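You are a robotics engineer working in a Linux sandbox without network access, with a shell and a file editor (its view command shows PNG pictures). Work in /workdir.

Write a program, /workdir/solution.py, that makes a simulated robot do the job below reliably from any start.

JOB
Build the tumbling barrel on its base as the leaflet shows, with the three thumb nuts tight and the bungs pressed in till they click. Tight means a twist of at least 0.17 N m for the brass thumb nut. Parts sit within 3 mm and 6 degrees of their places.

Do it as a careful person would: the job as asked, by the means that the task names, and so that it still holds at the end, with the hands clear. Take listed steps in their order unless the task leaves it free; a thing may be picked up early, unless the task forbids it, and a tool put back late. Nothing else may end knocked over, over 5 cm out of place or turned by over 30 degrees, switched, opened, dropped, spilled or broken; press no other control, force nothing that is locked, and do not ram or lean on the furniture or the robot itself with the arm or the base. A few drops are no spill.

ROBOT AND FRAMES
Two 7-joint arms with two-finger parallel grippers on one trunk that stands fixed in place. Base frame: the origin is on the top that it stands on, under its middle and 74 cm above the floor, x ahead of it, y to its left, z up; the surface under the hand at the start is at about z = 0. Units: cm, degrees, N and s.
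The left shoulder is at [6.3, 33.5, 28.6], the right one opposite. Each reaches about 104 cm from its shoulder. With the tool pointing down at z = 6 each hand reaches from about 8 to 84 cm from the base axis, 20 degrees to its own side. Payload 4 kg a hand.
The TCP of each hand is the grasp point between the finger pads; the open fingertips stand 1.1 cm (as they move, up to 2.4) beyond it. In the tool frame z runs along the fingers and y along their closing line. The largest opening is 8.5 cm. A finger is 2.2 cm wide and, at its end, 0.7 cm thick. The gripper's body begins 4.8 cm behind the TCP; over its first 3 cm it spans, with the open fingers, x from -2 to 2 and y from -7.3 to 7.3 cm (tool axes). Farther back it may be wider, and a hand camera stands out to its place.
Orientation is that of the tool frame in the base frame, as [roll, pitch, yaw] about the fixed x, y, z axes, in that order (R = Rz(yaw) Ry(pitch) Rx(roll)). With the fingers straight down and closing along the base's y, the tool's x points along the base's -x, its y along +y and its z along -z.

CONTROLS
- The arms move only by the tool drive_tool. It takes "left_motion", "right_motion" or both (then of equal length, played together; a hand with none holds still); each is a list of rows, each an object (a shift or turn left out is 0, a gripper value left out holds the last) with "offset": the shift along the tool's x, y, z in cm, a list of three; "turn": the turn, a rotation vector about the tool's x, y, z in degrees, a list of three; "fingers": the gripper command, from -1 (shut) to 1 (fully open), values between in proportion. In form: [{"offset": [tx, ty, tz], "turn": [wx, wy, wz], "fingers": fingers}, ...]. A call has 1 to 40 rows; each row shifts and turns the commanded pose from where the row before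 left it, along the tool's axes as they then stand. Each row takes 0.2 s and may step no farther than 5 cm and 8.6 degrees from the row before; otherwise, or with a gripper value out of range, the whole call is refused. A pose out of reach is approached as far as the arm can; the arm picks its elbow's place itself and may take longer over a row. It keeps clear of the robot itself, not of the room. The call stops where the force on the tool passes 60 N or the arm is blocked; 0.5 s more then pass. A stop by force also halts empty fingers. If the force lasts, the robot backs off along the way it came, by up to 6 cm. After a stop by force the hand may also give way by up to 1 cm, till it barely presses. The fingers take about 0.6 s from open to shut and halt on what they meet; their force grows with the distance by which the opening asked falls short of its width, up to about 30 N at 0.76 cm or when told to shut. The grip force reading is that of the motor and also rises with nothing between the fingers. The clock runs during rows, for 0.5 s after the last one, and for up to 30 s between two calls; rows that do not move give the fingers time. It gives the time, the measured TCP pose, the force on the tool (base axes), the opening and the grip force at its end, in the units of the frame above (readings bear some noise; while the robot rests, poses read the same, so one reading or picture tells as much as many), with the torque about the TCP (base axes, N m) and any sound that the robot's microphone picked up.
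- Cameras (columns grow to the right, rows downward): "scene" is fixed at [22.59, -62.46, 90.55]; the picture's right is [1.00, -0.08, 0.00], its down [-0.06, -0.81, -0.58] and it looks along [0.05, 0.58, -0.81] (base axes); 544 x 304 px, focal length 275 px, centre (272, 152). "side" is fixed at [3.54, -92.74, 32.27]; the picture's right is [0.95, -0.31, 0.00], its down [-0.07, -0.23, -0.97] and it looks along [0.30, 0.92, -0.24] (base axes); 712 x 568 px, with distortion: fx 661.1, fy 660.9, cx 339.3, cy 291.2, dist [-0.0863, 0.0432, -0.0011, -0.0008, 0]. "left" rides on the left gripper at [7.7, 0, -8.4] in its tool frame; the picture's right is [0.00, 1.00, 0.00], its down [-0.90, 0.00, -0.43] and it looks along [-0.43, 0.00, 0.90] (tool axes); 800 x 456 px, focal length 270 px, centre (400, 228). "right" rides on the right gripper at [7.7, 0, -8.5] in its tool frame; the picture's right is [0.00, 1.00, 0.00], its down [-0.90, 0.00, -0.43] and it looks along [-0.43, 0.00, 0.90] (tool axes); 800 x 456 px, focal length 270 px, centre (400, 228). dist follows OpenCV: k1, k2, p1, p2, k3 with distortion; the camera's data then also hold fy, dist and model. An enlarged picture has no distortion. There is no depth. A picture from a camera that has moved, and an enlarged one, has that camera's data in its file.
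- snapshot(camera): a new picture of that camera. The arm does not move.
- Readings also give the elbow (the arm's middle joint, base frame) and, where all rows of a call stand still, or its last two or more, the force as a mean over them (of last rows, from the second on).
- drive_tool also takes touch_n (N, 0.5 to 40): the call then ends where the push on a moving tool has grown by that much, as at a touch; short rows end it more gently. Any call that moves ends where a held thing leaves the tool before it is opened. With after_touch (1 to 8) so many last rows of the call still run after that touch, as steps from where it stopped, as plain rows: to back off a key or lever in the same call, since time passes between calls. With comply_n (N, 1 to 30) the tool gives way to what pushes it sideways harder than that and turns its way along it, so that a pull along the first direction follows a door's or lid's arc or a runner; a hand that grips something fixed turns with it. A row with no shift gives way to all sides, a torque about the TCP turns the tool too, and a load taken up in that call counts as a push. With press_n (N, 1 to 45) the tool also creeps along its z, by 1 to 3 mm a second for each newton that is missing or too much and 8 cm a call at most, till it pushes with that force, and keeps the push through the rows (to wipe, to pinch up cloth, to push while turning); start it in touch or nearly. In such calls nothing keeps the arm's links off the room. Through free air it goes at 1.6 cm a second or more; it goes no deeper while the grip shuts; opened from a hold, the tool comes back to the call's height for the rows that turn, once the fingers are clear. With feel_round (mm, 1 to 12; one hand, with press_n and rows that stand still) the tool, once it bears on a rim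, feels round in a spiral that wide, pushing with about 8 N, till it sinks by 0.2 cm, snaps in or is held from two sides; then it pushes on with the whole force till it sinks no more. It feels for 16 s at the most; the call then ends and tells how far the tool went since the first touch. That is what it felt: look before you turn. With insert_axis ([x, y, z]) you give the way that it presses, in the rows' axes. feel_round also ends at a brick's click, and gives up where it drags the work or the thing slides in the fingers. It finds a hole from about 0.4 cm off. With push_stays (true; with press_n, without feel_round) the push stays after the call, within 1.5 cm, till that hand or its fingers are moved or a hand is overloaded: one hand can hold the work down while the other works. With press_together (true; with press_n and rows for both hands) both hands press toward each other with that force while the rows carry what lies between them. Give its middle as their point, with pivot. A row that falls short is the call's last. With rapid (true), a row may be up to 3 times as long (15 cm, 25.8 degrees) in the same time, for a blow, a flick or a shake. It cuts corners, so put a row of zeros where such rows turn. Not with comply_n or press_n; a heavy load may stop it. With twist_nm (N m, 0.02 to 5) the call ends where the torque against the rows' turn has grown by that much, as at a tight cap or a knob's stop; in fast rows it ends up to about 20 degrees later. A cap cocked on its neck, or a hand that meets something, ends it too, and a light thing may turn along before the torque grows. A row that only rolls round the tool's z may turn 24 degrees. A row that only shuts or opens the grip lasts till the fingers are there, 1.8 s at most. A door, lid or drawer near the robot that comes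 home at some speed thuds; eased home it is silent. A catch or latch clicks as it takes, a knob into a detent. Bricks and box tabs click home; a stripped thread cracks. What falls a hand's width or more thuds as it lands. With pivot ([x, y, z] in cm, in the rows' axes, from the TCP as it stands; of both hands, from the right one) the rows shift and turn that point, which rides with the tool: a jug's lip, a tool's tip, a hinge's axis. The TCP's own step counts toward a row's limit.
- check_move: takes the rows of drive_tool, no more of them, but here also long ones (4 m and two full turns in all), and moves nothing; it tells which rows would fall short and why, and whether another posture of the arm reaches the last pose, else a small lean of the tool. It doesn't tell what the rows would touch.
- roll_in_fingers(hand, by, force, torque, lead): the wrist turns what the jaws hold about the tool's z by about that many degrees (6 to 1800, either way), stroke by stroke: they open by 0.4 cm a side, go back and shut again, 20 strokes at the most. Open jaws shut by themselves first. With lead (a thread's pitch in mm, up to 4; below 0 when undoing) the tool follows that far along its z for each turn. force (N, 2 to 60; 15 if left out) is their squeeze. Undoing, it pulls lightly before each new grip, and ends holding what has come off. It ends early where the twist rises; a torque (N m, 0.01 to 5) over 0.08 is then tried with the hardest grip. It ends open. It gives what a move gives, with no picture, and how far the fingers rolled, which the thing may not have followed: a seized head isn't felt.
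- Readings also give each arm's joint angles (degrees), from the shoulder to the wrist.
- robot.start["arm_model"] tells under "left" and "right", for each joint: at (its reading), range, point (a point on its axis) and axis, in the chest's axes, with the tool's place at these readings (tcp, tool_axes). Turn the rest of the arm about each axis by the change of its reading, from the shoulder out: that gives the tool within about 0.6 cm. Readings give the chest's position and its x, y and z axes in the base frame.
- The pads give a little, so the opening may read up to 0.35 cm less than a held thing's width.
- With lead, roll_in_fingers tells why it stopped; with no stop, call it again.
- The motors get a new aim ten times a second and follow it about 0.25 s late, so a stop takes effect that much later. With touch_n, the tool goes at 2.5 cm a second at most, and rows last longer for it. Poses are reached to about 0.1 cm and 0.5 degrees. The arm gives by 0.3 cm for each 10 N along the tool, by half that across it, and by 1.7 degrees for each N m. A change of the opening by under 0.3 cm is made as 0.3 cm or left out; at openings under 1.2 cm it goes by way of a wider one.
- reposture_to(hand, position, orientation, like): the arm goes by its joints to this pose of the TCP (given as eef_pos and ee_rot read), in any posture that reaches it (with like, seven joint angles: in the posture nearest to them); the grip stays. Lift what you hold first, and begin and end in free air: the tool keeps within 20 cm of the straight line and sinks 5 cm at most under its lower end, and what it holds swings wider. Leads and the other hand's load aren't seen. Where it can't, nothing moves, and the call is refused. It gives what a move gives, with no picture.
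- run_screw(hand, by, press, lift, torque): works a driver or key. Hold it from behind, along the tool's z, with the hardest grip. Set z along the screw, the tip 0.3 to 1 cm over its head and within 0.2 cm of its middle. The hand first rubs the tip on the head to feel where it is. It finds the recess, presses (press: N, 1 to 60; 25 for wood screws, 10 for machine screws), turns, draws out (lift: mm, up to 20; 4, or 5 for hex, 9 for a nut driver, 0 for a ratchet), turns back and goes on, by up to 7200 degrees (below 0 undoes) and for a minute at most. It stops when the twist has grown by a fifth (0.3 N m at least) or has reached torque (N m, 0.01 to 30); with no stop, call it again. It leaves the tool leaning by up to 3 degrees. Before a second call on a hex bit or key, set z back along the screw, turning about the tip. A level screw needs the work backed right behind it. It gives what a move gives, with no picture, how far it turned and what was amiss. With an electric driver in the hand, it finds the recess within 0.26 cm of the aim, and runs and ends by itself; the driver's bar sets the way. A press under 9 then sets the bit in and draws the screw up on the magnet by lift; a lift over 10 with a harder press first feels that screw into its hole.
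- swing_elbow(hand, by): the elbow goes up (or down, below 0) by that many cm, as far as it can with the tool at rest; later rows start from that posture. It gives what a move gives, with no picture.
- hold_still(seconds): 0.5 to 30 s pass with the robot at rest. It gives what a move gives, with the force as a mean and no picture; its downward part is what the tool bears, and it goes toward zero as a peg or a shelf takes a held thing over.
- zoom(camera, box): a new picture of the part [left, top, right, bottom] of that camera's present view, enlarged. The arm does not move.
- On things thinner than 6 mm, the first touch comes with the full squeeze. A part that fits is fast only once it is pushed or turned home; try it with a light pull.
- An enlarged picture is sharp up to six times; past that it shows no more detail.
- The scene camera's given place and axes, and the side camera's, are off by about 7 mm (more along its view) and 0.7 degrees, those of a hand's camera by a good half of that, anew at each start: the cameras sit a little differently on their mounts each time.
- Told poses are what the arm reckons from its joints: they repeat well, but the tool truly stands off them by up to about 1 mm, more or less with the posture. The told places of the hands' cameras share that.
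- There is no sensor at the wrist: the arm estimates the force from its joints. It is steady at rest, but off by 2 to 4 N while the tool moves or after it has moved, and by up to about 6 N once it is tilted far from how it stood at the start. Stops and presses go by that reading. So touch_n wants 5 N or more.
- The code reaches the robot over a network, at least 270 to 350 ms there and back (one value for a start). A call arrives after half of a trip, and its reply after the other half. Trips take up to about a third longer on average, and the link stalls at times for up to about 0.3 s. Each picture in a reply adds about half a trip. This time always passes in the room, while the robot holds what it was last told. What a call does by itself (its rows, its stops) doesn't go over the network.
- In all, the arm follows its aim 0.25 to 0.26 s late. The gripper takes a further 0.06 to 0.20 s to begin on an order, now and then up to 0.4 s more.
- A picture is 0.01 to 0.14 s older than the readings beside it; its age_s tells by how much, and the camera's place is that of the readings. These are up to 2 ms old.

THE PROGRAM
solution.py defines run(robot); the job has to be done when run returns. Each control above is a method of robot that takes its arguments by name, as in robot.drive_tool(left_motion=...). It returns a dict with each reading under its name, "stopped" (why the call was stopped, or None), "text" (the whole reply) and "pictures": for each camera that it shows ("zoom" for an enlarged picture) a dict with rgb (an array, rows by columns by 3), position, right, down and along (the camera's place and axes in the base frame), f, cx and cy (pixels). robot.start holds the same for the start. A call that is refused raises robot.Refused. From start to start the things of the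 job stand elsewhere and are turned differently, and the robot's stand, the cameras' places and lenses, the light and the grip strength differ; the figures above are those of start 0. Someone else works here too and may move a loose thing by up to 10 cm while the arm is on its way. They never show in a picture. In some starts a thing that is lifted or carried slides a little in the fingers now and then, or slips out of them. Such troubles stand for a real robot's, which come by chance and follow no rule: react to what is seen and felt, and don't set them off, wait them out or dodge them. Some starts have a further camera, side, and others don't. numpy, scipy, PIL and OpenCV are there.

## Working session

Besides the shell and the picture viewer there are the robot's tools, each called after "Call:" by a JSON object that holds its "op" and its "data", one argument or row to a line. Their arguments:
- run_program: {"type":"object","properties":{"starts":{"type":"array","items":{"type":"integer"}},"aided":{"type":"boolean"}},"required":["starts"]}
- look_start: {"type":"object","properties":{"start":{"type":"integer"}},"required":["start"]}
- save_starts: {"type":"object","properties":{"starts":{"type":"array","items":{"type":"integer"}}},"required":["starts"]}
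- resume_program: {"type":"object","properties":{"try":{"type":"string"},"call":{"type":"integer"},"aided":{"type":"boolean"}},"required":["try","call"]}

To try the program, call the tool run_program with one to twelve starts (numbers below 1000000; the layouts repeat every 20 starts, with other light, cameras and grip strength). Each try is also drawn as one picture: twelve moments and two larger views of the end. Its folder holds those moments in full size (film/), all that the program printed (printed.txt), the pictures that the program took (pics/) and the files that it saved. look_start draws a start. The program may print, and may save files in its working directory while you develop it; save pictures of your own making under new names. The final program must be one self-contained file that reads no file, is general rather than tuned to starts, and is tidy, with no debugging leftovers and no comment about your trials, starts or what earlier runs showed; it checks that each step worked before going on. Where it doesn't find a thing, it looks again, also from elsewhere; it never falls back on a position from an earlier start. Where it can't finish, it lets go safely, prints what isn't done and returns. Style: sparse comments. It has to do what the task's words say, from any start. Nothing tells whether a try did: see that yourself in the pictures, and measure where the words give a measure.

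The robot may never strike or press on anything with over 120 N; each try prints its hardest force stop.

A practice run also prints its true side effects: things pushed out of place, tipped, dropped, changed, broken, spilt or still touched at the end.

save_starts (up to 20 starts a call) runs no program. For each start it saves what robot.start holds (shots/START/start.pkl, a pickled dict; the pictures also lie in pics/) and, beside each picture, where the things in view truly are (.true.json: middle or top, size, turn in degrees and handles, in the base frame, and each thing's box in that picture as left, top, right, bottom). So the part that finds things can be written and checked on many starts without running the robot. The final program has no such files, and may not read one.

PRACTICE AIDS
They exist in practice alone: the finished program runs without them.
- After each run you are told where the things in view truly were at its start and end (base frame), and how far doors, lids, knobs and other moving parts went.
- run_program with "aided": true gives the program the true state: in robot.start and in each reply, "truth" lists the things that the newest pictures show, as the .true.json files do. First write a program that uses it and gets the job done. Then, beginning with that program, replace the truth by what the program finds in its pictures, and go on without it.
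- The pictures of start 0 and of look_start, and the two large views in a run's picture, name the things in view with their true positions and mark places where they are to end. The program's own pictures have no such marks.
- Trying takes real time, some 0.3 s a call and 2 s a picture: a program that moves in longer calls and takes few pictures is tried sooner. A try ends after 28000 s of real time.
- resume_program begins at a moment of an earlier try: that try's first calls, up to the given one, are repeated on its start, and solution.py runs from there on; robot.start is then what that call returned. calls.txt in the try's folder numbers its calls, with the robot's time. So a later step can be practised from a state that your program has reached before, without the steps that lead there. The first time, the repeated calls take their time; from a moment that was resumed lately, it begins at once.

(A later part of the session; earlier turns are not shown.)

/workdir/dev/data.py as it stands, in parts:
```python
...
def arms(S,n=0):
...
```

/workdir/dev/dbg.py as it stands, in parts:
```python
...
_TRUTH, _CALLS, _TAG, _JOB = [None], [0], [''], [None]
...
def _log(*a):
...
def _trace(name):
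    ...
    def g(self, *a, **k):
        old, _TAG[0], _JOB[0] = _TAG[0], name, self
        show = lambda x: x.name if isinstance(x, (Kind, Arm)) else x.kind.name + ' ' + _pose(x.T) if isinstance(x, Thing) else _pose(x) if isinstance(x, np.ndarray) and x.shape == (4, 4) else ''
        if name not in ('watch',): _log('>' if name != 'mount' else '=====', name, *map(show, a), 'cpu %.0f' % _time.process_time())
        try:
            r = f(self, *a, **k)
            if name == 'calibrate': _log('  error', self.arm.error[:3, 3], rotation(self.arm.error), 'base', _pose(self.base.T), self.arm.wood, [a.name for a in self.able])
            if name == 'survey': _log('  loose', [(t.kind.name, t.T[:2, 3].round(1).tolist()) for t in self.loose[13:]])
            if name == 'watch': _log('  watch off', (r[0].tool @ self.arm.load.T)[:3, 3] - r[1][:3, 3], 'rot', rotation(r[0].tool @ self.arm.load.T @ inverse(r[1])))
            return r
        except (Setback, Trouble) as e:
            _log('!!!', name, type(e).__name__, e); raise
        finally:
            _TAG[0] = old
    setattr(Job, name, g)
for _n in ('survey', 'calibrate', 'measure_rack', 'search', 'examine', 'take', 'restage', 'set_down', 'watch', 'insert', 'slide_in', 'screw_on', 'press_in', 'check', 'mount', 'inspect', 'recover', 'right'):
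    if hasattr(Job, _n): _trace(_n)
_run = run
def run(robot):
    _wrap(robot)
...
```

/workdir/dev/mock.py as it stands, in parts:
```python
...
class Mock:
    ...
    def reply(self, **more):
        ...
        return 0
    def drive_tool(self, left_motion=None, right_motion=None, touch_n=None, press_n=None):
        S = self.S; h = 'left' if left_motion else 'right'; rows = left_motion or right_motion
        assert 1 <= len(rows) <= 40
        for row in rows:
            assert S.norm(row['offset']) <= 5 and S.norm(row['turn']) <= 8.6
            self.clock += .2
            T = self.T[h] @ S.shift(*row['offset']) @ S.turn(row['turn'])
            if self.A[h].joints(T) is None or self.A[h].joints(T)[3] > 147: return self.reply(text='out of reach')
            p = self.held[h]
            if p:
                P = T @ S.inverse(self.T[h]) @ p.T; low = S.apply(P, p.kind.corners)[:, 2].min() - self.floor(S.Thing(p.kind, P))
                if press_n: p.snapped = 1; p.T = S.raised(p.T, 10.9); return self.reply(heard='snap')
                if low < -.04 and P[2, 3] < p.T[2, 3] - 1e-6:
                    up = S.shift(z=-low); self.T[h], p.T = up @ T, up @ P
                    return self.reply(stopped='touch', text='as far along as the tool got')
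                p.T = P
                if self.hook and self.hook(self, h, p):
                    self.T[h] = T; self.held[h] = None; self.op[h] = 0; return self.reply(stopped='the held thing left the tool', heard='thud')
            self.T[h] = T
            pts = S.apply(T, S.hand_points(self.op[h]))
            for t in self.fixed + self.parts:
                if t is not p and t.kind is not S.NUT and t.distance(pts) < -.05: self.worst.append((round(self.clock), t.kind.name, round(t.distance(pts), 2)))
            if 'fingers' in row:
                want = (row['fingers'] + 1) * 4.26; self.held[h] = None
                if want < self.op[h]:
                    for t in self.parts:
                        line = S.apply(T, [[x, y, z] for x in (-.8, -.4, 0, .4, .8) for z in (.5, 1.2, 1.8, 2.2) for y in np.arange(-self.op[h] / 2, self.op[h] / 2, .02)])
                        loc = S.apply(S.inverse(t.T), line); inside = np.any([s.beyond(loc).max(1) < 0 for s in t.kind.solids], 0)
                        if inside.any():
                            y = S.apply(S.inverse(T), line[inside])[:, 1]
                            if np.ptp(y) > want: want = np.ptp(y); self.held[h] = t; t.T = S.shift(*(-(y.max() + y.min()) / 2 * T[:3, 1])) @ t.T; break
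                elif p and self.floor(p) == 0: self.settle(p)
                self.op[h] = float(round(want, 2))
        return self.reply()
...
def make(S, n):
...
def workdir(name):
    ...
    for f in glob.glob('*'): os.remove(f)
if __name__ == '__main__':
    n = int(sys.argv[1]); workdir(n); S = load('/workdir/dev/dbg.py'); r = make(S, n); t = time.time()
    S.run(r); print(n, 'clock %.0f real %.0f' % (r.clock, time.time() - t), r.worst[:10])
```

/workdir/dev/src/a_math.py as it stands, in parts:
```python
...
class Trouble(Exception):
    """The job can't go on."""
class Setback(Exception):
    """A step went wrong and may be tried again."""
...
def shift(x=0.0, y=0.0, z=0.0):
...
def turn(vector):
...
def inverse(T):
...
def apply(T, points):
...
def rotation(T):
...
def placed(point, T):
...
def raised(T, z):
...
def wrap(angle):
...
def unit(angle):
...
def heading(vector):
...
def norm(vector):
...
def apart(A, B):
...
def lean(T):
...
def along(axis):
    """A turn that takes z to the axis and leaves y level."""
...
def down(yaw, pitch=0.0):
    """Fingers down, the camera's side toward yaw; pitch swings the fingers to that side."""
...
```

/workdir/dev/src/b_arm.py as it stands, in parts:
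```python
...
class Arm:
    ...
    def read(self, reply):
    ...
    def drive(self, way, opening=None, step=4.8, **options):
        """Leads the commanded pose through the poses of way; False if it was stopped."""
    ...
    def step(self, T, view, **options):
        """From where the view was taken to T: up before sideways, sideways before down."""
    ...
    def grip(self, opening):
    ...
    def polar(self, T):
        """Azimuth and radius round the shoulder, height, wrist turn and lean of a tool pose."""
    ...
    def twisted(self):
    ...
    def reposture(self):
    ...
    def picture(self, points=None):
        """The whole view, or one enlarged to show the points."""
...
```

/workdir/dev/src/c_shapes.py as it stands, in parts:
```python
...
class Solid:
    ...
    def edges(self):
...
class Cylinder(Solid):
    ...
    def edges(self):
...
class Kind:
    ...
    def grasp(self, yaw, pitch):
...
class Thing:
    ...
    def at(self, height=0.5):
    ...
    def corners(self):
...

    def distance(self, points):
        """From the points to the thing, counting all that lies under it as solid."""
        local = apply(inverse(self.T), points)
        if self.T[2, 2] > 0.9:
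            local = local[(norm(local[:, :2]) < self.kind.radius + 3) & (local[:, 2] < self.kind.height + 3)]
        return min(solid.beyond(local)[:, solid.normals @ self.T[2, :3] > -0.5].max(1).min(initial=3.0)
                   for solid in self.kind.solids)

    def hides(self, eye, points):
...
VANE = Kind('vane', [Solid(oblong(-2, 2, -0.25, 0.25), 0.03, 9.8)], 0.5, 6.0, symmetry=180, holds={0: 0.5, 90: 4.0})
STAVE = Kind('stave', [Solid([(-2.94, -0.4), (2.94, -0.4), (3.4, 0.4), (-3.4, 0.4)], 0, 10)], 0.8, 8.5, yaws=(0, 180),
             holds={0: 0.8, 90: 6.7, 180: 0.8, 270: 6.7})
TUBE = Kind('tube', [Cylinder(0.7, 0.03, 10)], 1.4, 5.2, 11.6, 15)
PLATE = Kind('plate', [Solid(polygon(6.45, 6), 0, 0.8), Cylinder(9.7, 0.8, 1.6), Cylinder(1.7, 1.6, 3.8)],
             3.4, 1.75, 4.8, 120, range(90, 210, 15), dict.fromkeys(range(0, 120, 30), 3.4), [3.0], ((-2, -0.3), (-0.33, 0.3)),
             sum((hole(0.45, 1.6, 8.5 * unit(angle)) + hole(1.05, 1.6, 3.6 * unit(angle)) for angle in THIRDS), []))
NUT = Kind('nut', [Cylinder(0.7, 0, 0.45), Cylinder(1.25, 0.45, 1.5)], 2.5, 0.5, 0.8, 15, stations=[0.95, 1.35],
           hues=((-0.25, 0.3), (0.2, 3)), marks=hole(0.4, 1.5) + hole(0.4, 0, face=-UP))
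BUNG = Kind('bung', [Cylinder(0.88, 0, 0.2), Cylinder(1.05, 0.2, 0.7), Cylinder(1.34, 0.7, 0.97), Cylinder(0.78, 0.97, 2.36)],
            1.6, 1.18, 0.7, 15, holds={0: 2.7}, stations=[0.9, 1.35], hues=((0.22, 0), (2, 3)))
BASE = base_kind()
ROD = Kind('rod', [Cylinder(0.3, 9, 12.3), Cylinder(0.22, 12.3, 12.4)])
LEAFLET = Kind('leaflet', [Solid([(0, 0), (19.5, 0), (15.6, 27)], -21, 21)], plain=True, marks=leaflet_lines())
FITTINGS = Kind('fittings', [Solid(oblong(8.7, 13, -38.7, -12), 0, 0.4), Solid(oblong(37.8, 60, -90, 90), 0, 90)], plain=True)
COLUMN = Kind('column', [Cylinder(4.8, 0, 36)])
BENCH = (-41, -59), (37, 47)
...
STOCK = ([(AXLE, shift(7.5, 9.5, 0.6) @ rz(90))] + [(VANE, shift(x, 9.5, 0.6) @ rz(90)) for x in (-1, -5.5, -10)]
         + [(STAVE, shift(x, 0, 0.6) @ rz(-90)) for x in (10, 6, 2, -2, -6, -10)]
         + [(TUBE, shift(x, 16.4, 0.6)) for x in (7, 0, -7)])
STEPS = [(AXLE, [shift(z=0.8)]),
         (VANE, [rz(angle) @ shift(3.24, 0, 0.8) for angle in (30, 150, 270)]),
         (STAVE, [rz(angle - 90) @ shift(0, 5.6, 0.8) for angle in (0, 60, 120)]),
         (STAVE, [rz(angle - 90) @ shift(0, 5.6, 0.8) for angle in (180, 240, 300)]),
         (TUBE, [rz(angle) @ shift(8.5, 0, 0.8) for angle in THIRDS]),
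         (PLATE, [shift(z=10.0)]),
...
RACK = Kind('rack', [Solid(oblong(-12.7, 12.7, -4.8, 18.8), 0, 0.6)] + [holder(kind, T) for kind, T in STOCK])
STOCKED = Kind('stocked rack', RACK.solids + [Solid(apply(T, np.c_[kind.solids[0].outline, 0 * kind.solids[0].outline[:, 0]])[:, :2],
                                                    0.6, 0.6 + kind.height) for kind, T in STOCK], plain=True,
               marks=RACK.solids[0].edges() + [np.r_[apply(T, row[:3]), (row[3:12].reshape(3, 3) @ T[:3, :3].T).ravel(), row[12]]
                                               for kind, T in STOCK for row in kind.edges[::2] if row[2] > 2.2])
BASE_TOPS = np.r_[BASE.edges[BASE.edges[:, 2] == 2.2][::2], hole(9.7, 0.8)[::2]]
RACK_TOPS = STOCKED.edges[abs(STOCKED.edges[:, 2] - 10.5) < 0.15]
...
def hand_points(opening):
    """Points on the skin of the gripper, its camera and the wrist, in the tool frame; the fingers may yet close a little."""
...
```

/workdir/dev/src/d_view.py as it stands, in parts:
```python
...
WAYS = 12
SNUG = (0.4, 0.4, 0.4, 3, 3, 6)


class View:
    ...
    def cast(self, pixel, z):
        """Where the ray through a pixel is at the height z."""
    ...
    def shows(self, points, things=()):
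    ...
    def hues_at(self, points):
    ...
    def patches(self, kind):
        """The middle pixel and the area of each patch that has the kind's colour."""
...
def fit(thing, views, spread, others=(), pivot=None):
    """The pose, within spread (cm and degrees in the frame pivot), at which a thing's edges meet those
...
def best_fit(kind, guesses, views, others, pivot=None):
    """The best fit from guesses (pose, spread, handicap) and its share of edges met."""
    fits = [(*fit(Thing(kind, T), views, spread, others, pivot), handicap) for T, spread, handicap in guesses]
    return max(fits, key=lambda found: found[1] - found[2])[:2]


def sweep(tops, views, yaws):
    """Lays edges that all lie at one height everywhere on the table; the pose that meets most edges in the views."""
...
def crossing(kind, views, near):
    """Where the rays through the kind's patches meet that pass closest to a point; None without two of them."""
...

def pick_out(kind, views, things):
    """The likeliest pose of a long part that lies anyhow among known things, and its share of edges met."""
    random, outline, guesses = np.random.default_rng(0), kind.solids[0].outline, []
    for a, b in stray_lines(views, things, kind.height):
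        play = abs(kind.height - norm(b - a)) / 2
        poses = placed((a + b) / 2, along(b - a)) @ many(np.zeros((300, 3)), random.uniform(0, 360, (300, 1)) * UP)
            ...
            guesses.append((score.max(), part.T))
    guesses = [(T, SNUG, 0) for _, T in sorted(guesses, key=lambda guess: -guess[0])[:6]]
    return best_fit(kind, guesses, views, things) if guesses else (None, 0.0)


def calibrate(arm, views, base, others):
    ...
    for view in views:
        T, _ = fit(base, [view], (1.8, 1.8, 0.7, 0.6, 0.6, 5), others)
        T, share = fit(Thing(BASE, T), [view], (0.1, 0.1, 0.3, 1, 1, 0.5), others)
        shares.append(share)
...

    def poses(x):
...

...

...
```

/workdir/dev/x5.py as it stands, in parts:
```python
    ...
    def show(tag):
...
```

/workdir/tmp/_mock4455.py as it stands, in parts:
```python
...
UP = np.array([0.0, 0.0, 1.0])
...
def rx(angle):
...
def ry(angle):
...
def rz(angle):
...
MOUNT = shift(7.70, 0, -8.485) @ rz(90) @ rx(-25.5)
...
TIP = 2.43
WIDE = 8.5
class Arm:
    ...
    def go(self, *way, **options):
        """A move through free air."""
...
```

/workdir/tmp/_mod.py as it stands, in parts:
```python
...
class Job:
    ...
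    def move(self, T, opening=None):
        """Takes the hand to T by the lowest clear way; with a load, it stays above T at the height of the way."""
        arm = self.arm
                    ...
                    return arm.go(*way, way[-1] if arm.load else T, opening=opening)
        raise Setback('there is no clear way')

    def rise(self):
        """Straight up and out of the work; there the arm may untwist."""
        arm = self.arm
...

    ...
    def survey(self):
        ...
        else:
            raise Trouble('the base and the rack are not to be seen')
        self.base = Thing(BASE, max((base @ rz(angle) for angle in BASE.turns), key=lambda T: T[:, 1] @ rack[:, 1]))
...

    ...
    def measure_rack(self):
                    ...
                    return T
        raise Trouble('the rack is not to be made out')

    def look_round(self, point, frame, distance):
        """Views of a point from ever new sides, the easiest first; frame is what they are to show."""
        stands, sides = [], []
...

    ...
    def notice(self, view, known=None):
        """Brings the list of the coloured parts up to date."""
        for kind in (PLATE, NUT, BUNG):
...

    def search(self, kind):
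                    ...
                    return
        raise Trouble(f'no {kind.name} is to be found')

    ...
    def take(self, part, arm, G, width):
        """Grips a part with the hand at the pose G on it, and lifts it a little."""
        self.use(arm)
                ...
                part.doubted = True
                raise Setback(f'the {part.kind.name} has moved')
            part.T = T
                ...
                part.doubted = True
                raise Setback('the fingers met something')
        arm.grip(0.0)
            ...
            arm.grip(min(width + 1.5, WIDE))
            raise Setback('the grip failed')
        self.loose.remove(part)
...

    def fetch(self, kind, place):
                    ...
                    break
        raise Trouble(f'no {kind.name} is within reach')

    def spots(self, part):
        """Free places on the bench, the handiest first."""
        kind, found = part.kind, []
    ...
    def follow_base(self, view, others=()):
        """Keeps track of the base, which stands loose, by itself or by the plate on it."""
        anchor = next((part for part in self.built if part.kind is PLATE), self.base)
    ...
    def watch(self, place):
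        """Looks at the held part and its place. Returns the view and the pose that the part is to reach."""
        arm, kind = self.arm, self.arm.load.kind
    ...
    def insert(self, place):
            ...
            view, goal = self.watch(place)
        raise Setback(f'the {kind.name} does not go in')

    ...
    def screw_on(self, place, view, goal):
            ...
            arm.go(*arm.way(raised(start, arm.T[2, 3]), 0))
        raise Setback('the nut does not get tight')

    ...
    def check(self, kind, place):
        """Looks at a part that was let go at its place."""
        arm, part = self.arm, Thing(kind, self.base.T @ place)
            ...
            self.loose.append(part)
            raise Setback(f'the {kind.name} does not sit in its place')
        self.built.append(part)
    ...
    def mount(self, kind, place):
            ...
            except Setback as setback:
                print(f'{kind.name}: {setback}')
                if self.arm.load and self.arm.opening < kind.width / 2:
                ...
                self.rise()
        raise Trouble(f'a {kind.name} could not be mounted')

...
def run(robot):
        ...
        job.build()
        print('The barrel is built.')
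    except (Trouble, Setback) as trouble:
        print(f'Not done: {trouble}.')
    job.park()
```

```bash
cd /workdir && python3 - <<'E'
def sub(f, a, b):
    s=open(f).read(); assert s.count(a)==1, (f,a); open(f,'w').write(s.replace(a,b))
D='dev/src/d_view.py'
sub(D,"(1.8, 1.8, 0.7, 0.6, 0.6, 5), others)","(1.8, 1.8, 0.7, 0.6, 0.6, 5), others, base.T)")
sub(D,"(0.1, 0.1, 0.3, 1, 1, 0.5), others)","(0.1, 0.1, 0.3, 1, 1, 0.5), others, T)")
sub(D,'''def pick_out(kind, views, things):
    """The likeliest pose of a long part that lies anyhow among known things, and its share of edges met."""''','''def pick_out(kind, views, things):
    """The likeliest poses of a long part that lies anyhow among known things."""''')
sub(D,'''    guesses = [(T, SNUG, 0) for _, T in sorted(guesses, key=lambda guess: -guess[0])[:6]]
    return best_fit(kind, guesses, views, things) if guesses else (None, 0.0)
''','''    return [T for _, T in sorted(guesses, key=lambda guess: -guess[0])[:6]]
''')
sub(D,'''SNUG = (0.4, 0.4, 0.4, 3, 3, 6)
''','')
sub(D,'''    return max(fits, key=lambda found: found[1] - found[2])[:2]''','''    return max(fits, key=lambda found: found[1] - found[2], default=(None, 0.0))[:2]''')
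sub('dev/src/c_shapes.py','''    def distance(self, points):''','''    def square_up(self):
        """Of the poses that look the same, takes the handiest."""
        if not self.kind.hues and lean(self.T) > 90:
            self.T = self.T @ shift(z=self.kind.height) @ ry(180)
        if len(self.kind.turns) > 6:
            self.T = placed(self.T[:3, 3], along(self.T[:3, 2]))

    def is_at(self, T):
        return (norm(self.at() - Thing(self.kind, T).at()) < 0.45
                and any(norm(rotation(inverse(T @ rz(a)) @ self.T)) < 10 for a in self.kind.turns))

    def distance(self, points):''')
E
cat > dev/src/e_job.py <<'E'


# ---------------------------------------------------------------- the job

CARRY = 17.8
PITCHES = (0, 10, -10, 20, -20, 30, -30)
STILL = (0.35, 0.35, 0.03, 0.3, 0.3, 1.5)
SNUG = (0.5, 0.5, 0.4, 3, 3, 6)
NUDGES = [(0, 0), (0, 0), (0.12, 0), (-0.12, 0), (0, 0.12), (0, -0.12), (0.25, 0), (-0.25, 0)]


def circle(point, radius):
    return np.array([point + radius * unit(angle) for angle in range(0, 360, 30)])


class Job:
    def __init__(self, robot):
        self.arms = [Arm(robot, 'right'), Arm(robot, 'left')]
        self.arm, self.able = self.arms[0], []
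        self.fixed = [Thing(COLUMN, raised(shift(*arm.shoulder), 0)) for arm in self.arms]
        self.built, self.loose = [], []

    @property
    def things(self):
        return self.fixed + self.built + self.loose

    def missing(self, kind):
        return sum(len(places) for other, places in STEPS if other is kind) - sum(thing.kind is kind for thing in self.things)

    def filled(self, kind, place):
        return any(part.kind is kind and apart(part.T, self.base.T @ place) < 1 for part in self.built)

    # ------------------------------------------------------------ moving

    def clearance(self, points, skip=None):
        return min(thing.distance(points) for thing in self.things if thing is not skip)

    def cost(self, arm, T, opening, part=None, lift=0.0, least=0.05, limit=np.inf):
        """How awkward and how tight it is to bring the hand down to T from lift above it; infinite over the limit."""
        points = apply(T, hand_points(opening))
        if points[:, 2].min() < 0.03:
            return np.inf
        strain = max(arm.strain(T), arm.strain(shift(z=lift) @ T))
        if strain >= limit or part and part.distance(points) < 0.03:
            return np.inf
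        clear = self.clearance(points, part)
        return strain + 2 * max(0, 1.2 - clear) if clear > least else np.inf

    def move(self, T, opening=None):
        """Takes the hand to T by the lowest clear way; with a load, it stays above T at the height of the way."""
        arm = self.arm
        points, cramped = hand_points(max(arm.opening, opening or 0)), arm.strain(arm.aim) == np.inf
        load = apply(arm.load.T, arm.load.kind.edges[::3, :3]) if arm.load else points[:0]
        for room, height, bulge in product((1.8, 0.7, 0.1), np.arange(min(arm.aim[2, 3], T[2, 3]), 48, 2), (0, -7, 7, -14)):
            way = arm.way(T, height, bulge)
            easy = [arm.strain(P) < np.inf for P in way[1:]]
            if all(easy) or cramped and easy[-1] and easy == sorted(easy):
                path = np.array([np.r_[apply(P, points), apply(P, load) - 1.2 * UP] for P in way])
                path = np.linspace(path[:-1], path[1:], 3).reshape(-1, 3)
                if path[:, 2].min() > room and all(thing.distance(path) > room for thing in self.things):
                    return arm.go(*way, way[-1] if arm.load else T, opening=opening)
        raise Setback('there is no clear way')

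    def rise(self):
        """Straight up and out of the work; there the arm may untwist."""
        arm = self.arm
        arm.drive([shift(z=2) @ arm.aim], step=1)
        arm.drive([raised(arm.aim, max(arm.aim[2, 3], 21))])
        if arm.twisted() and not arm.load:
            arm.drive([raised(arm.aim, max(arm.aim[2, 3], 27))])
            arm.reposture()

    def park(self):
        self.move(self.arm.home)
        if self.arm.twisted():
            self.arm.reposture()

    def use(self, arm):
        if arm is not self.arm:
            self.park()
            self.arm = arm

    # ------------------------------------------------------------ finding things

    def survey(self):
        for self.arm in self.arms:
            self.arm.go(raised(self.arm.aim, max(self.arm.aim[2, 3], 32)))
        self.park()
        views = []
        for arm in self.arms:
            self.use(arm)
            for azimuth in np.array([-35, 0, 40]) * np.sign(arm.shoulder[1]):
                self.move(shift(*(arm.shoulder + 40 * unit(azimuth) + 13 * UP)) @ down(azimuth / 2, 8), 0.0)
                self.rise()
                views.append(arm.picture())
            (base, met), (rack, also) = sweep(BASE_TOPS, views, range(0, 120, 4)), sweep(RACK_TOPS, views, range(0, 360, 3))
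            if met > 0.4 and also > 0.2:
                break
        else:
            raise Setback('the base and the rack are not to be seen')
        self.base = Thing(BASE, max((base @ rz(angle) for angle in BASE.turns), key=lambda T: T[:, 1] @ rack[:, 1]))
        self.built, self.able = [self.base], []
        self.furnish(rack)
        for arm in self.arms:
            if apart(self.base.T, shift(*arm.shoulder)) < 74:
                self.use(arm)
                self.calibrate()
        self.furnish(self.measure_rack())
        guesses = [(shift(y=y) @ self.leaflet.T, (2, 3, 0.05, 0.2, 0.5, 5), 0) for y in (-4, 0, 4)]
        self.leaflet.T, _ = best_fit(LEAFLET, guesses, views, [], placed(self.leaflet.T[:3, 3], self.station))
        for view in views:
            self.notice(view)

    def furnish(self, rack):
        self.rack, self.station = Thing(RACK, rack), rack @ shift(y=-18)
        self.leaflet = Thing(LEAFLET, self.station @ shift(15.5, 1) @ rx(90))
        self.fixed[2:] = [self.rack, self.leaflet, Thing(FITTINGS, self.station)]
        self.loose = [Thing(kind, rack @ T) for kind, T in STOCK]

    def calibrate(self):
        arm, views = self.arm, []
        radial = self.base.T[:3, 3] - arm.shoulder
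        azimuth, radius = heading(radial), norm(radial[:2])
        above = shift(*(self.base.T[:3, 3] + 22 * UP + (np.clip(radius, 33, 60) - radius) * unit(azimuth)))
        rim = np.r_[circle(self.base.at(0), 10.5), circle(self.base.at(0), 12)]
        for wrist, aside in ((90, 6), (0, -9), (0, 9), (-90, -6), (-45, 0), (45, 0)):
            self.move(above @ down(azimuth + wrist) @ shift(y=aside), WIDE)
            views.append(arm.picture(rim))
            if len(views) >= 4:
                shares, miss = calibrate(arm, views, self.base, self.things)
                if sum(share > 0.55 for share in shares) >= 4 and miss < 1.2:
                    arm.wood = np.median(np.concatenate([view.hues_at(rim[view.shows(rim, self.things)]) for view in views]), 0)
                    return self.able.append(arm)

    def measure_rack(self):
        views, stocked = [], Thing(STOCKED, self.rack.T)
        for view in self.look_round(apply(self.rack.T, [0, 7, 11]), stocked.corners(), 14):
            views.append(view)
            if len(views) > 1:
                T, share = fit(stocked, views, (2, 2, 0.05, 0.1, 0.1, 4), pivot=stocked.T @ shift(y=7))
                if share > 0.45:
                    return T
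        raise Setback('the rack is not to be made out')

    def look_round(self, point, frame, distance):
        """Views of a point from ever new sides, the easiest first; frame is what they are to show."""
        stands, sides = [], []
        for arm, yaw, pitch, more in product(self.able, range(0, 360, 30), (0, -20, 20, -40, 40), (0, 7, 14)):
            T = shift(*point) @ down(yaw, pitch) @ shift(z=-distance - more)
            stands.append((arm.strain(T) + abs(pitch) / 12 + more / 4 + 5 * (arm is not self.arm), arm, T))
        for cost, arm, T in sorted(stands, key=lambda stand: stand[0]):
            eye = (T @ MOUNT)[:3, 3]
            side = (eye - point) / norm(eye - point)
            if (cost < np.inf and all(side @ other < 0.9 for other in sides) and self.cost(arm, T, WIDE, least=2) < np.inf
                    and not any(thing.hides(eye, np.array([point]))[0] for thing in self.things if thing.distance([point]) > 0)):
                with suppress(Setback):
                    self.use(arm)
                    self.move(T, WIDE)
                    sides.append(side)
                    yield arm.picture(frame)

    def sightings(self, kind, view):
        """Where patches of a kind's colour and size lie on the bench or on the barrel."""
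        others, points = [thing for thing in self.things if thing in self.built or not thing.kind.hues], []
        for pixel, area in view.patches(kind):
            point = view.cast(pixel, 11.8 + kind.height / 2)
            if len(self.built) < 14 or norm((point - self.base.at())[:2]) > 9.7:
                point = view.cast(pixel, 0.2 + kind.height / 2)
            seen, on_bench = apply(inverse(view.camera), point), apply(inverse(self.station), point)[:2]
            area *= seen[2] ** 3 / norm(seen) / view.f ** 2 / (np.pi * kind.radius ** 2)
            if (0.3 < area < 1.8 and np.all((on_bench > BENCH[0]) & (on_bench < BENCH[1]))
                    and view.shows(point[None], [thing for thing in others if thing.kind not in (RACK, BASE)])[0]):
                points.append(point)
        return points

    def notice(self, view, known=None):
        """Brings the list of the coloured parts up to date."""
        for kind in (PLATE, NUT, BUNG):
            points = self.sightings(kind, view)
            for part in [part for part in self.loose if part.kind is kind and part is not known]:
                others = [thing for thing in self.things if thing.kind is not kind]
                if all(norm(point - part.at()) > kind.radius for point in points) and view.shows(part.corners()[::9], others).all():
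                    self.loose.remove(part)
            for point in points:
                if all(norm(part.at() - point) > 1.6 * kind.radius for part in self.things if part.kind is kind):
                    self.loose.append(Thing(kind, shift(*(point - (0.2 + kind.height / 2) * UP))))

    def search(self, kind, points):
        """Looks round each of the points for parts that aren't accounted for, and gives those it finds."""
        for point in points:
            known, views = list(self.loose), []
            for view in islice(self.look_round(point, np.r_[circle(point * [1, 1, 0], 17), [point]], 20), 4):
                views.append(view)
                self.notice(view)
                if kind.hues and any(part.kind is kind and part not in known for part in self.loose):
                    break
            if not kind.hues and len(views) > 1:
                homes = [self.rack.T @ T for other, T in STOCK if other is kind]
                homes += [self.base.T @ T for other, places in STEPS if other is kind for T in places]
                homes = [T for T in homes if all(apart(T, part.T) > 1 for part in self.things if part.kind is kind)]
                guesses = [(T, SNUG, 0) for T in pick_out(kind, views, self.things)] + [(T, STILL, 0) for T in homes]
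                T, share = best_fit(kind, guesses, views, self.things)
                if share > 0.4:
                    self.loose.append(Thing(kind, T))
            for part in [part for part in self.loose if part.kind is kind and part not in known]:
                if part in self.loose and self.examine(part):
                    yield part

    def examine(self, part):
        """Finds how a loose part lies from close views; False if it isn't there."""
        kind, views = part.kind, []
        self.loose.remove(part)
        around = np.r_[part.corners(), circle(part.at(), kind.radius + 2)]
        top = np.r_[part.at()[:2], around[:, 2].max() - 1]
        for view in islice(self.look_round(top, around, 8 + max(kind.radius, kind.height / 2)), 4):
            views.append(view)
            for guesses in self.guesses(part, views) if len(views) > 1 else ():
                T, share = best_fit(kind, guesses, views, self.things)
                if share > 0.6 - 0.03 * len(views):
                    part.T, part.doubted = T, False
                    part.square_up()
                    self.loose.append(part)
                    self.notice(self.arm.picture(), part)
                    return True
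        return False

    def guesses(self, part, views):
        """Lists of poses that a part may have, the likelier list first."""
        kind, half = part.kind, shift(z=-part.kind.height / 2)
        if not kind.hues:
            yield [(part.T, SNUG, 0), (part.T, (1.2, 1.2, 0.5, 6, 6, 15), 0.03)]
            return
        point = crossing(kind, views, part.at())
        if point is None:
            return
        if kind is PLATE:
            yield [(shift(*point[:2]) @ rz(yaw), (1.5, 1.5, 0.05, 0.3, 0.3, 12), 0) for yaw in range(0, 120, 20)]
            yield [(shift(*point) @ turn(12 * unit(side)) @ rz(yaw) @ half, (1.5, 1.5, 1.5, 10, 10, 22), 0)
                   for side, yaw in product(range(0, 360, 60), (0, 40, 80))]
            return
        level = [(shift(*point) @ rx(flip) @ half, (0.45, 0.45, 0.5, 0.2, 0.2, 0.1), 0) for flip in (0, 180)]
        yield level + [(shift(*point) @ turn(tilt * unit(side)) @ half, (0.4, 0.4, 0.4, 22, 22, 0.1), 0.06)
                       for tilt, side in [(0, 0), *product((25, 70, 110, 155), range(0, 360, 45))]]

    def parts(self, kind):
        """Loose parts of a kind, each known to be there: one that fell, then the listed ones, then any on the bench."""
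        dropped, self.arm.dropped = self.arm.dropped, None
        if dropped:
            yield from self.search(dropped.kind, [np.r_[dropped.at()[:2], 4]])
        for part in sorted((part for part in self.loose if part.kind is kind), key=lambda part: not part.doubted):
            if part in self.loose:
                if not (part.doubted or kind.hues) or self.examine(part):
                    yield part
                else:
                    yield from self.search(kind, [part.at()])
        for x, y in sorted(product((-24, 0, 24), (-48, -24, 0, 22, 40)), key=norm):
            if self.missing(kind) > 0:
                yield from self.search(kind, [apply(self.station, [x, y, 4])])

    # ------------------------------------------------------------ taking parts

    def easiest_turn(self, arm, kind, G, goal, part=None):
        """The cost and the angle of the turn about the goal that best suits a hand at the pose G on the part."""
        best = np.inf, 0
        for angle in kind.turns:
            T = goal @ rz(angle) @ G
            extra = (kind is NUT) * abs(arm.polar(T)[3] - 80) / 20
            best = min(best, (extra + self.cost(arm, T, kind.width + 0.6, part, CARRY - goal[2, 3], limit=best[0] - extra), angle))
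        return best

    def plan(self, part, goal):
        """The easiest way to take an upright part to the goal: the arm and its pose on the part, or None."""
        kind, best, plan = part.kind, np.inf, None
        for pitch, arm, yaw in product((0,) if kind in (NUT, BUNG) else PITCHES, self.able, kind.yaws):
            cost, G = abs(pitch) / 5 + 3.5 * (arm is not self.arm), kind.grasp(yaw, pitch)
            if cost < best:
                pick, angle = min((self.cost(arm, part.T @ rz(a) @ G, kind.width + 1.5, part, CARRY), a) for a in kind.turns)
                if cost + pick < best and (total := cost + pick + self.easiest_turn(arm, kind, G, goal, part)[0]) < best:
                    best, plan = total, (arm, rz(angle) @ G)
        return plan

    def take(self, part, arm, G, width, slack=1.5):
        """Grips a part with the hand at the pose G on it, and lifts it a little."""
        self.use(arm)
        part.doubted, tips = True, (part.T @ G @ shift(z=TIP))[2, 3]
        self.move(shift(z=part.corners()[:, 2].max() + 2.5 - tips) @ part.T @ G, min(width + slack, WIDE))
        free = True
        for left in range(3, -1, -1):
            view = arm.picture(part.corners())
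            T, share = fit(part, [view], STILL, self.things, shift(*part.T[:3, 3]))
            if share < 0.45:
                raise Setback(f'the {part.kind.name} has moved')
            part.T = T
            miss = inverse(view.tool) @ T @ G
            if norm(miss[:3, 3]) < (0.12 if free and left else 0.3):
                break
            if not (free and left):
                raise Setback('the fingers met something')
            free = arm.step(T @ G, view, touch_n=10)
        arm.grip(0.0)
        if abs(arm.opening - width) > 0.3:
            arm.grip(min(width + slack, WIDE))
            raise Setback('the grip failed')
        self.loose.remove(part)
        arm.load = Thing(part.kind, shift(x=miss[0, 3], z=miss[2, 3]) @ inverse(G))
        arm.go(shift(z=2.5) @ arm.aim, step=0.8)

    def fetch(self, kind, place):
        """Takes a part so that it can go to its place, or brings one a step nearer to that."""
        goal, stuck = self.base.T @ place, None
        for part in self.parts(kind):
            if part.is_at(goal) and kind not in (NUT, BUNG):
                self.loose.remove(part)
                return self.built.append(part)
            if lean(part.T) < 5 and (plan := self.plan(part, goal)):
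                return self.take(part, *plan, kind.width)
            if self.restage(part, (spot for spot in self.spots(part) if self.plan(Thing(kind, spot), goal))):
                return None
            stuck = stuck or part
        if not stuck:
            raise Trouble(f'no {kind.name} is to be found')
        for part in sorted(self.loose, key=lambda part: norm(part.at() - stuck.at())):
            if part is not stuck and norm(part.at() - stuck.at()) < 15 and self.restage(part, self.spots(part)):
                return None
        raise Trouble(f'no {kind.name} is within reach')

    def spots(self, part):
        """Free places on the bench, the handiest first."""
        kind, found, given = part.kind, [], []
        for x, y in product(range(-28, 30, 4), range(-50, 40, 4)):
            T = self.station @ shift(x, y)
            area = np.concatenate([circle(T[:3, 3], r) for r in np.linspace(0, kind.radius + 2 + kind.height / 3, 4)])
            strain = min(arm.strain(T @ kind.grasp(heading(T[:3, 3] - arm.shoulder), 0)) + 3 * (arm is not self.arm) for arm in self.able)
            if strain < np.inf and self.clearance(area, part) > 2:
                found.append((strain + apart(T, part.T) / 15, T))
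        for _, T in sorted(found, key=lambda spot: spot[0]):
            if all(apart(T, other) > 7 for other in given):
                given.append(T)
                yield T

    def pinches(self, part):
        """Ways to pinch a part as it lies and to turn it about the fingers' closing line, the plainest first:
        cost, the hand's turn on the part, the width, the part's turn when it is put down."""
        kind, found = part.kind, []
        rolls = {0: 0} if kind is PLATE else {0: 0, 90: 25, 270: 25} if kind.hues else {0: 0, 180: 0, 90: 25, 270: 25}
        for (yaw, width), spin, angle, roll in product(kind.holds.items(), kind.turns, range(0, 360, 15), rolls):
            F = part.T @ rz(spin + yaw) @ ry(angle)
            first, last = 180 - lean(F), abs(wrap(angle + roll + 180))
            if first < 62 and last < 80 and abs(F[2, 1]) < 0.5:
                found.append(((first / 25) ** 2 + (last / 45) ** 2 + 10 * abs(F[2, 1]) + rolls[roll],
                              rz(spin + yaw) @ ry(angle), width, ry(roll) @ rz(-spin - yaw)))
        return sorted(found, key=lambda pinch: pinch[0])

    def restage(self, part, spots):
        """Puts a part on one of the spots to be taken anew: upright if that can be done in one go, else on its side."""
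        kind, spots, best, plan = part.kind, list(islice(spots, 7)), np.inf, None
        for (cost, R, width, rest), arm, station in product(self.pinches(part), self.able, kind.stations):
            cost += 3 * (arm is not self.arm)
            if cost >= best:
                continue
            F = part.T @ shift(z=station) @ R
            for depth in (1.2, 0.8, 0.55, 0.33, 0.18, 0.0)[:4 if len(kind.turns) > 2 else 6]:
                T = shift(z=abs(F[2, 2]) + 0.8 * abs(F[2, 0]) - depth) @ F @ shift(z=1 - tip(width))
                pick = cost + 1.2 - depth + self.cost(arm, T, min(width + 1.1, WIDE), part, 12, limit=best - cost)
                if pick < best:
                    break
            else:
                continue
            G, rest = inverse(part.T) @ T, raised(rest, -apply(rest, kind.corners)[:, 2].min())
            for (rank, spot), yaw in product(enumerate(spots), range(0, 360, 30)):
                goal, total = spot @ rz(yaw) @ rest, pick + rank / 5
                total += self.cost(arm, goal @ G, min(width + 0.8, WIDE), Thing(kind, goal), 10, limit=best - total)
                if total < best and self.clearance(apply(goal, kind.corners), part) > 1:
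                    best, plan = total, (arm, G, width, goal)
        if plan:
            self.take(part, *plan[:3], 1.1)
            self.set_down(plan[3])
        return plan

    def set_down(self, goal):
        arm = self.arm
        self.move(shift(z=2) @ goal @ inverse(arm.load.T))
        for height in (0.8, -0.4):
            view = arm.picture(apply(arm.T, arm.load.corners()))
            self.fit_load(view)
            arm.step(shift(z=height) @ goal @ inverse(arm.load.T), view, touch_n=6)
        self.loose.append(self.let_go())
        self.rise()

    def let_go(self):
        arm = self.arm
        part, arm.load = Thing(arm.load.kind, arm.T @ arm.load.T), None
        arm.grip(min(arm.opening + 0.7, WIDE))
        part.doubted = True
        return part

    # ------------------------------------------------------------ mounting parts

    def fit_load(self, view):
        """Finds how the part lies in the fingers: as before, or slid down, or swung too."""
        load, size = self.arm.load, self.arm.load.kind.height / 10
        T, pivot = view.tool @ load.T, placed(apply(view.tool, UP), rz(heading(view.tool[:3, 1]) - 90))
        guesses = [(T, (0.1 * size, 0.06, 0.1 * size, 0.3, 0.7, 0.3), 0),
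                   (shift(z=-1.2 * size ** 0.5) @ T, (0.15 * size, 0.06, 1.3 * size ** 0.5, 0.3, 1.5, 0.3), 0.05),
                   (shift(z=-0.4) @ T, (0.5 * size, 0.1, 1.3 * size ** 0.5, 0.5, 6 / size ** 0.5, 0.5), 0.1)]
        T, share = best_fit(load.kind, guesses, [view], self.things, pivot)
        if share > 0.4:
            load.T = inverse(view.tool) @ T

    def follow_base(self, view, others=()):
        """Keeps track of the base, which stands loose, by itself or by the plate on it."""
        anchor = next((part for part in self.built if part.kind is PLATE), self.base)
        guesses = [(anchor.T, (0.25, 0.25, 0.02, 0.05, 0.05, 0.5), 0), (anchor.T, (1.5, 1.5, 0.02, 0.05, 0.05, 8), 0.12)]
        T, share = best_fit(anchor.kind, guesses, [view], [*(thing for thing in self.things if thing is not anchor), *others])
        if share > 0.45:
            change = raised(shift(*T[:3, 3]) @ rz(heading(T[:, 0])), anchor.T[2, 3]) @ inverse(anchor.T)
            for part in self.built:
                part.T = change @ part.T
        return share

    def watch(self, place):
        """Looks at the held part and its place. Returns the view and the pose that the part is to reach."""
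        arm, kind = self.arm, self.arm.load.kind
        view = arm.picture(np.r_[apply(arm.T, arm.load.corners()), circle((self.base.T @ place)[:3, 3], 5)])
        self.fit_load(view)
        held = [Thing(kind, view.tool @ arm.load.T)]
        if kind is not PLATE:
            self.follow_base(view, held)
        goal = self.base.T @ place
        if kind in (TUBE, NUT):
            rod = Thing(ROD, raised(goal, 0))
            T, share = fit(rod, [view], (0.25, 0.25, 0.01, 0.01, 0.01, 0.1), held + self.built[1:])
            if share > 0.5:
                goal = shift(*(T[:2, 3] - rod.T[:2, 3])) @ goal
        return view, goal

    def insert(self, place):
        arm, kind = self.arm, self.arm.load.kind
        place = place @ rz(self.easiest_turn(arm, kind, inverse(arm.load.T), self.base.T @ place)[1])
        goal = self.base.T @ place
        aside = shift(*(0.8 * (kind in (VANE, STAVE)) * unit(heading(goal[:3, 3] - self.base.T[:3, 3]))))
        self.move(aside @ shift(z=kind.entry + 3) @ goal @ inverse(arm.load.T))
        view, goal = self.watch(place)
        if (view.tool @ arm.load.T)[2, 3] > goal[2, 3] + kind.entry + 6:
            arm.step(aside @ shift(z=kind.entry + 3) @ goal @ inverse(arm.load.T), view, touch_n=10)
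            view, goal = self.watch(place)
        seat = {NUT: self.screw_on, BUNG: self.press_in}.get(kind, self.slide_in)
        for nudge in NUDGES:
            for _ in range(3):
                free = arm.step(shift(z=kind.entry + 0.6) @ goal @ inverse(arm.load.T), view, touch_n=10)
                view, goal = self.watch(place)
                if free and abs((view.tool @ arm.load.T)[2, 3] - goal[2, 3] - kind.entry - 0.6) < 0.4:
                    break
            if seat(place, view, shift(*(arm.T[:3, :2] @ nudge)[:2]) @ goal):
                return self.check(kind, place)
            view, goal = self.watch(place)
        raise Setback(f'the {kind.name} does not go in')

    def slide_in(self, place, view, goal):
        arm = self.arm
        for force in (10, 22):
            arm.step(shift(z=-0.2) @ goal @ inverse(arm.load.T), view, touch_n=force)
            view, goal = self.watch(place)
            short = (view.tool @ arm.load.T)[2, 3] - goal[2, 3]
            if short < 0.35:
                return self.let_go()
            if short > arm.load.kind.entry - 0.3:
                break
        return None

    def screw_on(self, place, view, goal):
        arm = self.arm
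        arm.step(goal @ inverse(arm.load.T), view, touch_n=6)
        start, arm.load = shift(*goal[:3, 3]) @ down(heading(arm.aim[:, 0])), None
        for angle in (300, 900, 900, 900, 900):
            if arm.roll(angle):
                return True
            arm.go(*arm.way(raised(start, arm.T[2, 3]), 0))
        raise Setback('the nut does not get tight')

    def press_in(self, place, view, goal):
        arm = self.arm
        arm.step(goal @ inverse(arm.load.T), view, touch_n=6)
        arm.drive([arm.aim] * 8, press_n=25, feel_round=3)
        arm.aim = arm.T
        return 'snap' in arm.reply.get('heard', '') and self.let_go()

    def check(self, kind, place):
        """Looks at a part that was let go at its place."""
        arm, part = self.arm, Thing(kind, self.base.T @ place)
        arm.drive([shift(z=2) @ arm.aim], step=1)
        arm.drive([shift(z=kind.height - kind.level) @ arm.aim], step=3)
        view = arm.picture(np.r_[part.corners(), circle(part.at(0), 5)])
        if kind is not PLATE:
            self.follow_base(view, [part])
        goal = part.T = self.base.T @ place
        tilt = kind.height / 8
        part.T, share = fit(part, [view], (0.2, 0.2, 0.05, tilt, tilt, 1), self.things, goal)
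        self.rise()
        self.loose.append(part)
        if not (share > 0.5 and part.is_at(goal) or self.examine(part) and part.is_at(goal)):
            arm.dropped = None if part in self.loose else part
            raise Setback(f'the {kind.name} does not sit in its place')
        self.loose.remove(part)
        self.built.append(part)
        if kind is PLATE:
            self.base.T = raised(part.T @ inverse(place), 0)

    def mount(self, kind, place):
        for _ in range(20):
            try:
                self.insert(place) if self.arm.load else self.fetch(kind, place)
            except Setback as setback:
                print(f'{kind.name}: {setback}')
                with suppress(Setback):
                    self.rise()
            if self.filled(kind, place):
                return
        raise Trouble(f'a {kind.name} could not be mounted')

    def build(self):
        self.survey()
        for kind, places in STEPS:
            for place in places:
                self.mount(kind, place)


def run(robot):
    job = Job(robot)
    try:
        job.build()
        print('The barrel is built.')
    except (Trouble, Setback) as trouble:
        print(f'Not done: {trouble}.')
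    with suppress(Setback):
        job.park()
E
python3 - <<'E'
def sub(f, a, b):
    s=open(f).read(); assert s.count(a)==1, (f,a); open(f,'w').write(s.replace(a,b))
M='/workdir/dev/mock.py'
sub(M,"touch_n=None, press_n=None):","touch_n=None, press_n=None, feel_round=None):")
sub(M,"return self.reply(stopped='the held thing left the tool', heard='thud')","return self.reply(stopped='the held thing left the tool', text='the held thing left the tool', heard='thud')")
sub(M,'''if __name__ == '__main__':
    n = int(sys.argv[1]); workdir(n); S = load('/workdir/dev/dbg.py'); r = make(S, n); t = time.time()
''','''def dropper(which):
    """Lets the first part of each kind named fall when it is 9 cm from where it was taken; it lands flat nearby."""
    first, done = {}, set()
    def hook(r, h, p):
        S = r.S; first.setdefault(id(p), p.at())
        if p.kind.name not in which or p.kind.name in done or S.norm((p.at() - first[id(p)])[:2]) < 9: return False
        done.add(p.kind.name); c = p.at(); rng = r.rng
        for k in range(500):
            tilt = {'nut': rng.choice([90, 180]), 'bung': rng.choice([111, 60]), 'plate': 0}.get(p.kind.name, rng.choice([90, -90]))
            T = S.shift(*(c[:2] + rng.normal(0, 3 + k / 30, 2))) @ S.rz(rng.uniform(0, 360)) @ S.rx(tilt) @ S.shift(z=-p.kind.height / 2)
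            p.T = S.shift(z=-S.apply(T, p.kind.corners)[:, 2].min()) @ T
            pts = S.apply(p.T, p.kind.edges[:, :3])
            if all(t.distance(pts) > .5 for t in r.fixed + r.parts if t is not p): break
        S._log('DROPPED', p.kind.name, p.at(), p.T[:3, 2]); return True
    return hook
if __name__ == '__main__':
    n = int(sys.argv[1]); workdir(n); S = load('/workdir/dev/dbg.py'); r = make(S, n); t = time.time(); r.hook = dropper(sys.argv[2:])
''')
sub(M,"for z in (.5, 1.2, 1.8, 2.2) for y","for z in S.tip(want) - np.array([.05, .25, .6, 1.2, 1.9]) for y")
sub(M,"for x in (-.8, -.4, 0, .4, .8) for z in S.tip(want)","for x in (-.8, -.4, 0, .4, .8) for z in S.tip(max(self.op[h] - 1.1, 0))")
D='/workdir/dev/dbg.py'
sub(D,"('survey', 'calibrate', 'measure_rack', 'search', 'examine',","('survey', 'calibrate', 'measure_rack', 'examine',")
sub(D,"            if name == 'survey':","            if name in ('examine', 'restage'): _log('  ->', name, bool(r), 'cpu %.0f' % _time.process_time())\n            if name == 'survey':")
sub(D,"_run = run\n",'''_search = Job.search
def _s(self, kind, points):
    _log('> search', kind.name, np.array(points), 'cpu %.0f' % _time.process_time()); _TAG[0] = 'search'
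    yield from _search(self, kind, points)
Job.search = _s
_run = run
''')
E
cd /workdir; export OMP_NUM_THREADS=1 OPENBLAS_NUM_THREADS=1; (timeout 560 python3 dev/mock.py 10 axle vane nut > tmp/m10.txt 2>&1 &) ; timeout 560 python3 dev/mock.py 3 stave tube bung plate 2>&1 | tail -20; sleep 5; tail -20 tmp/m10.txt
```

```text
plate: it slipped out of the fingers
plate: there is no clear way
plate: there is no clear way
plate: there is no clear way
plate: there is no clear way
plate: there is no clear way
plate: there is no clear way
plate: there is no clear way
plate: there is no clear way
plate: there is no clear way
plate: the arm was held up
plate: the arm was held up
plate: the arm was held up
plate: the arm was held up
plate: the arm was held up
plate: the arm was held up
plate: the arm was held up
plate: the arm was held up
Not done: a plate could not be mounted.
3 clock 431 real 111 []
```

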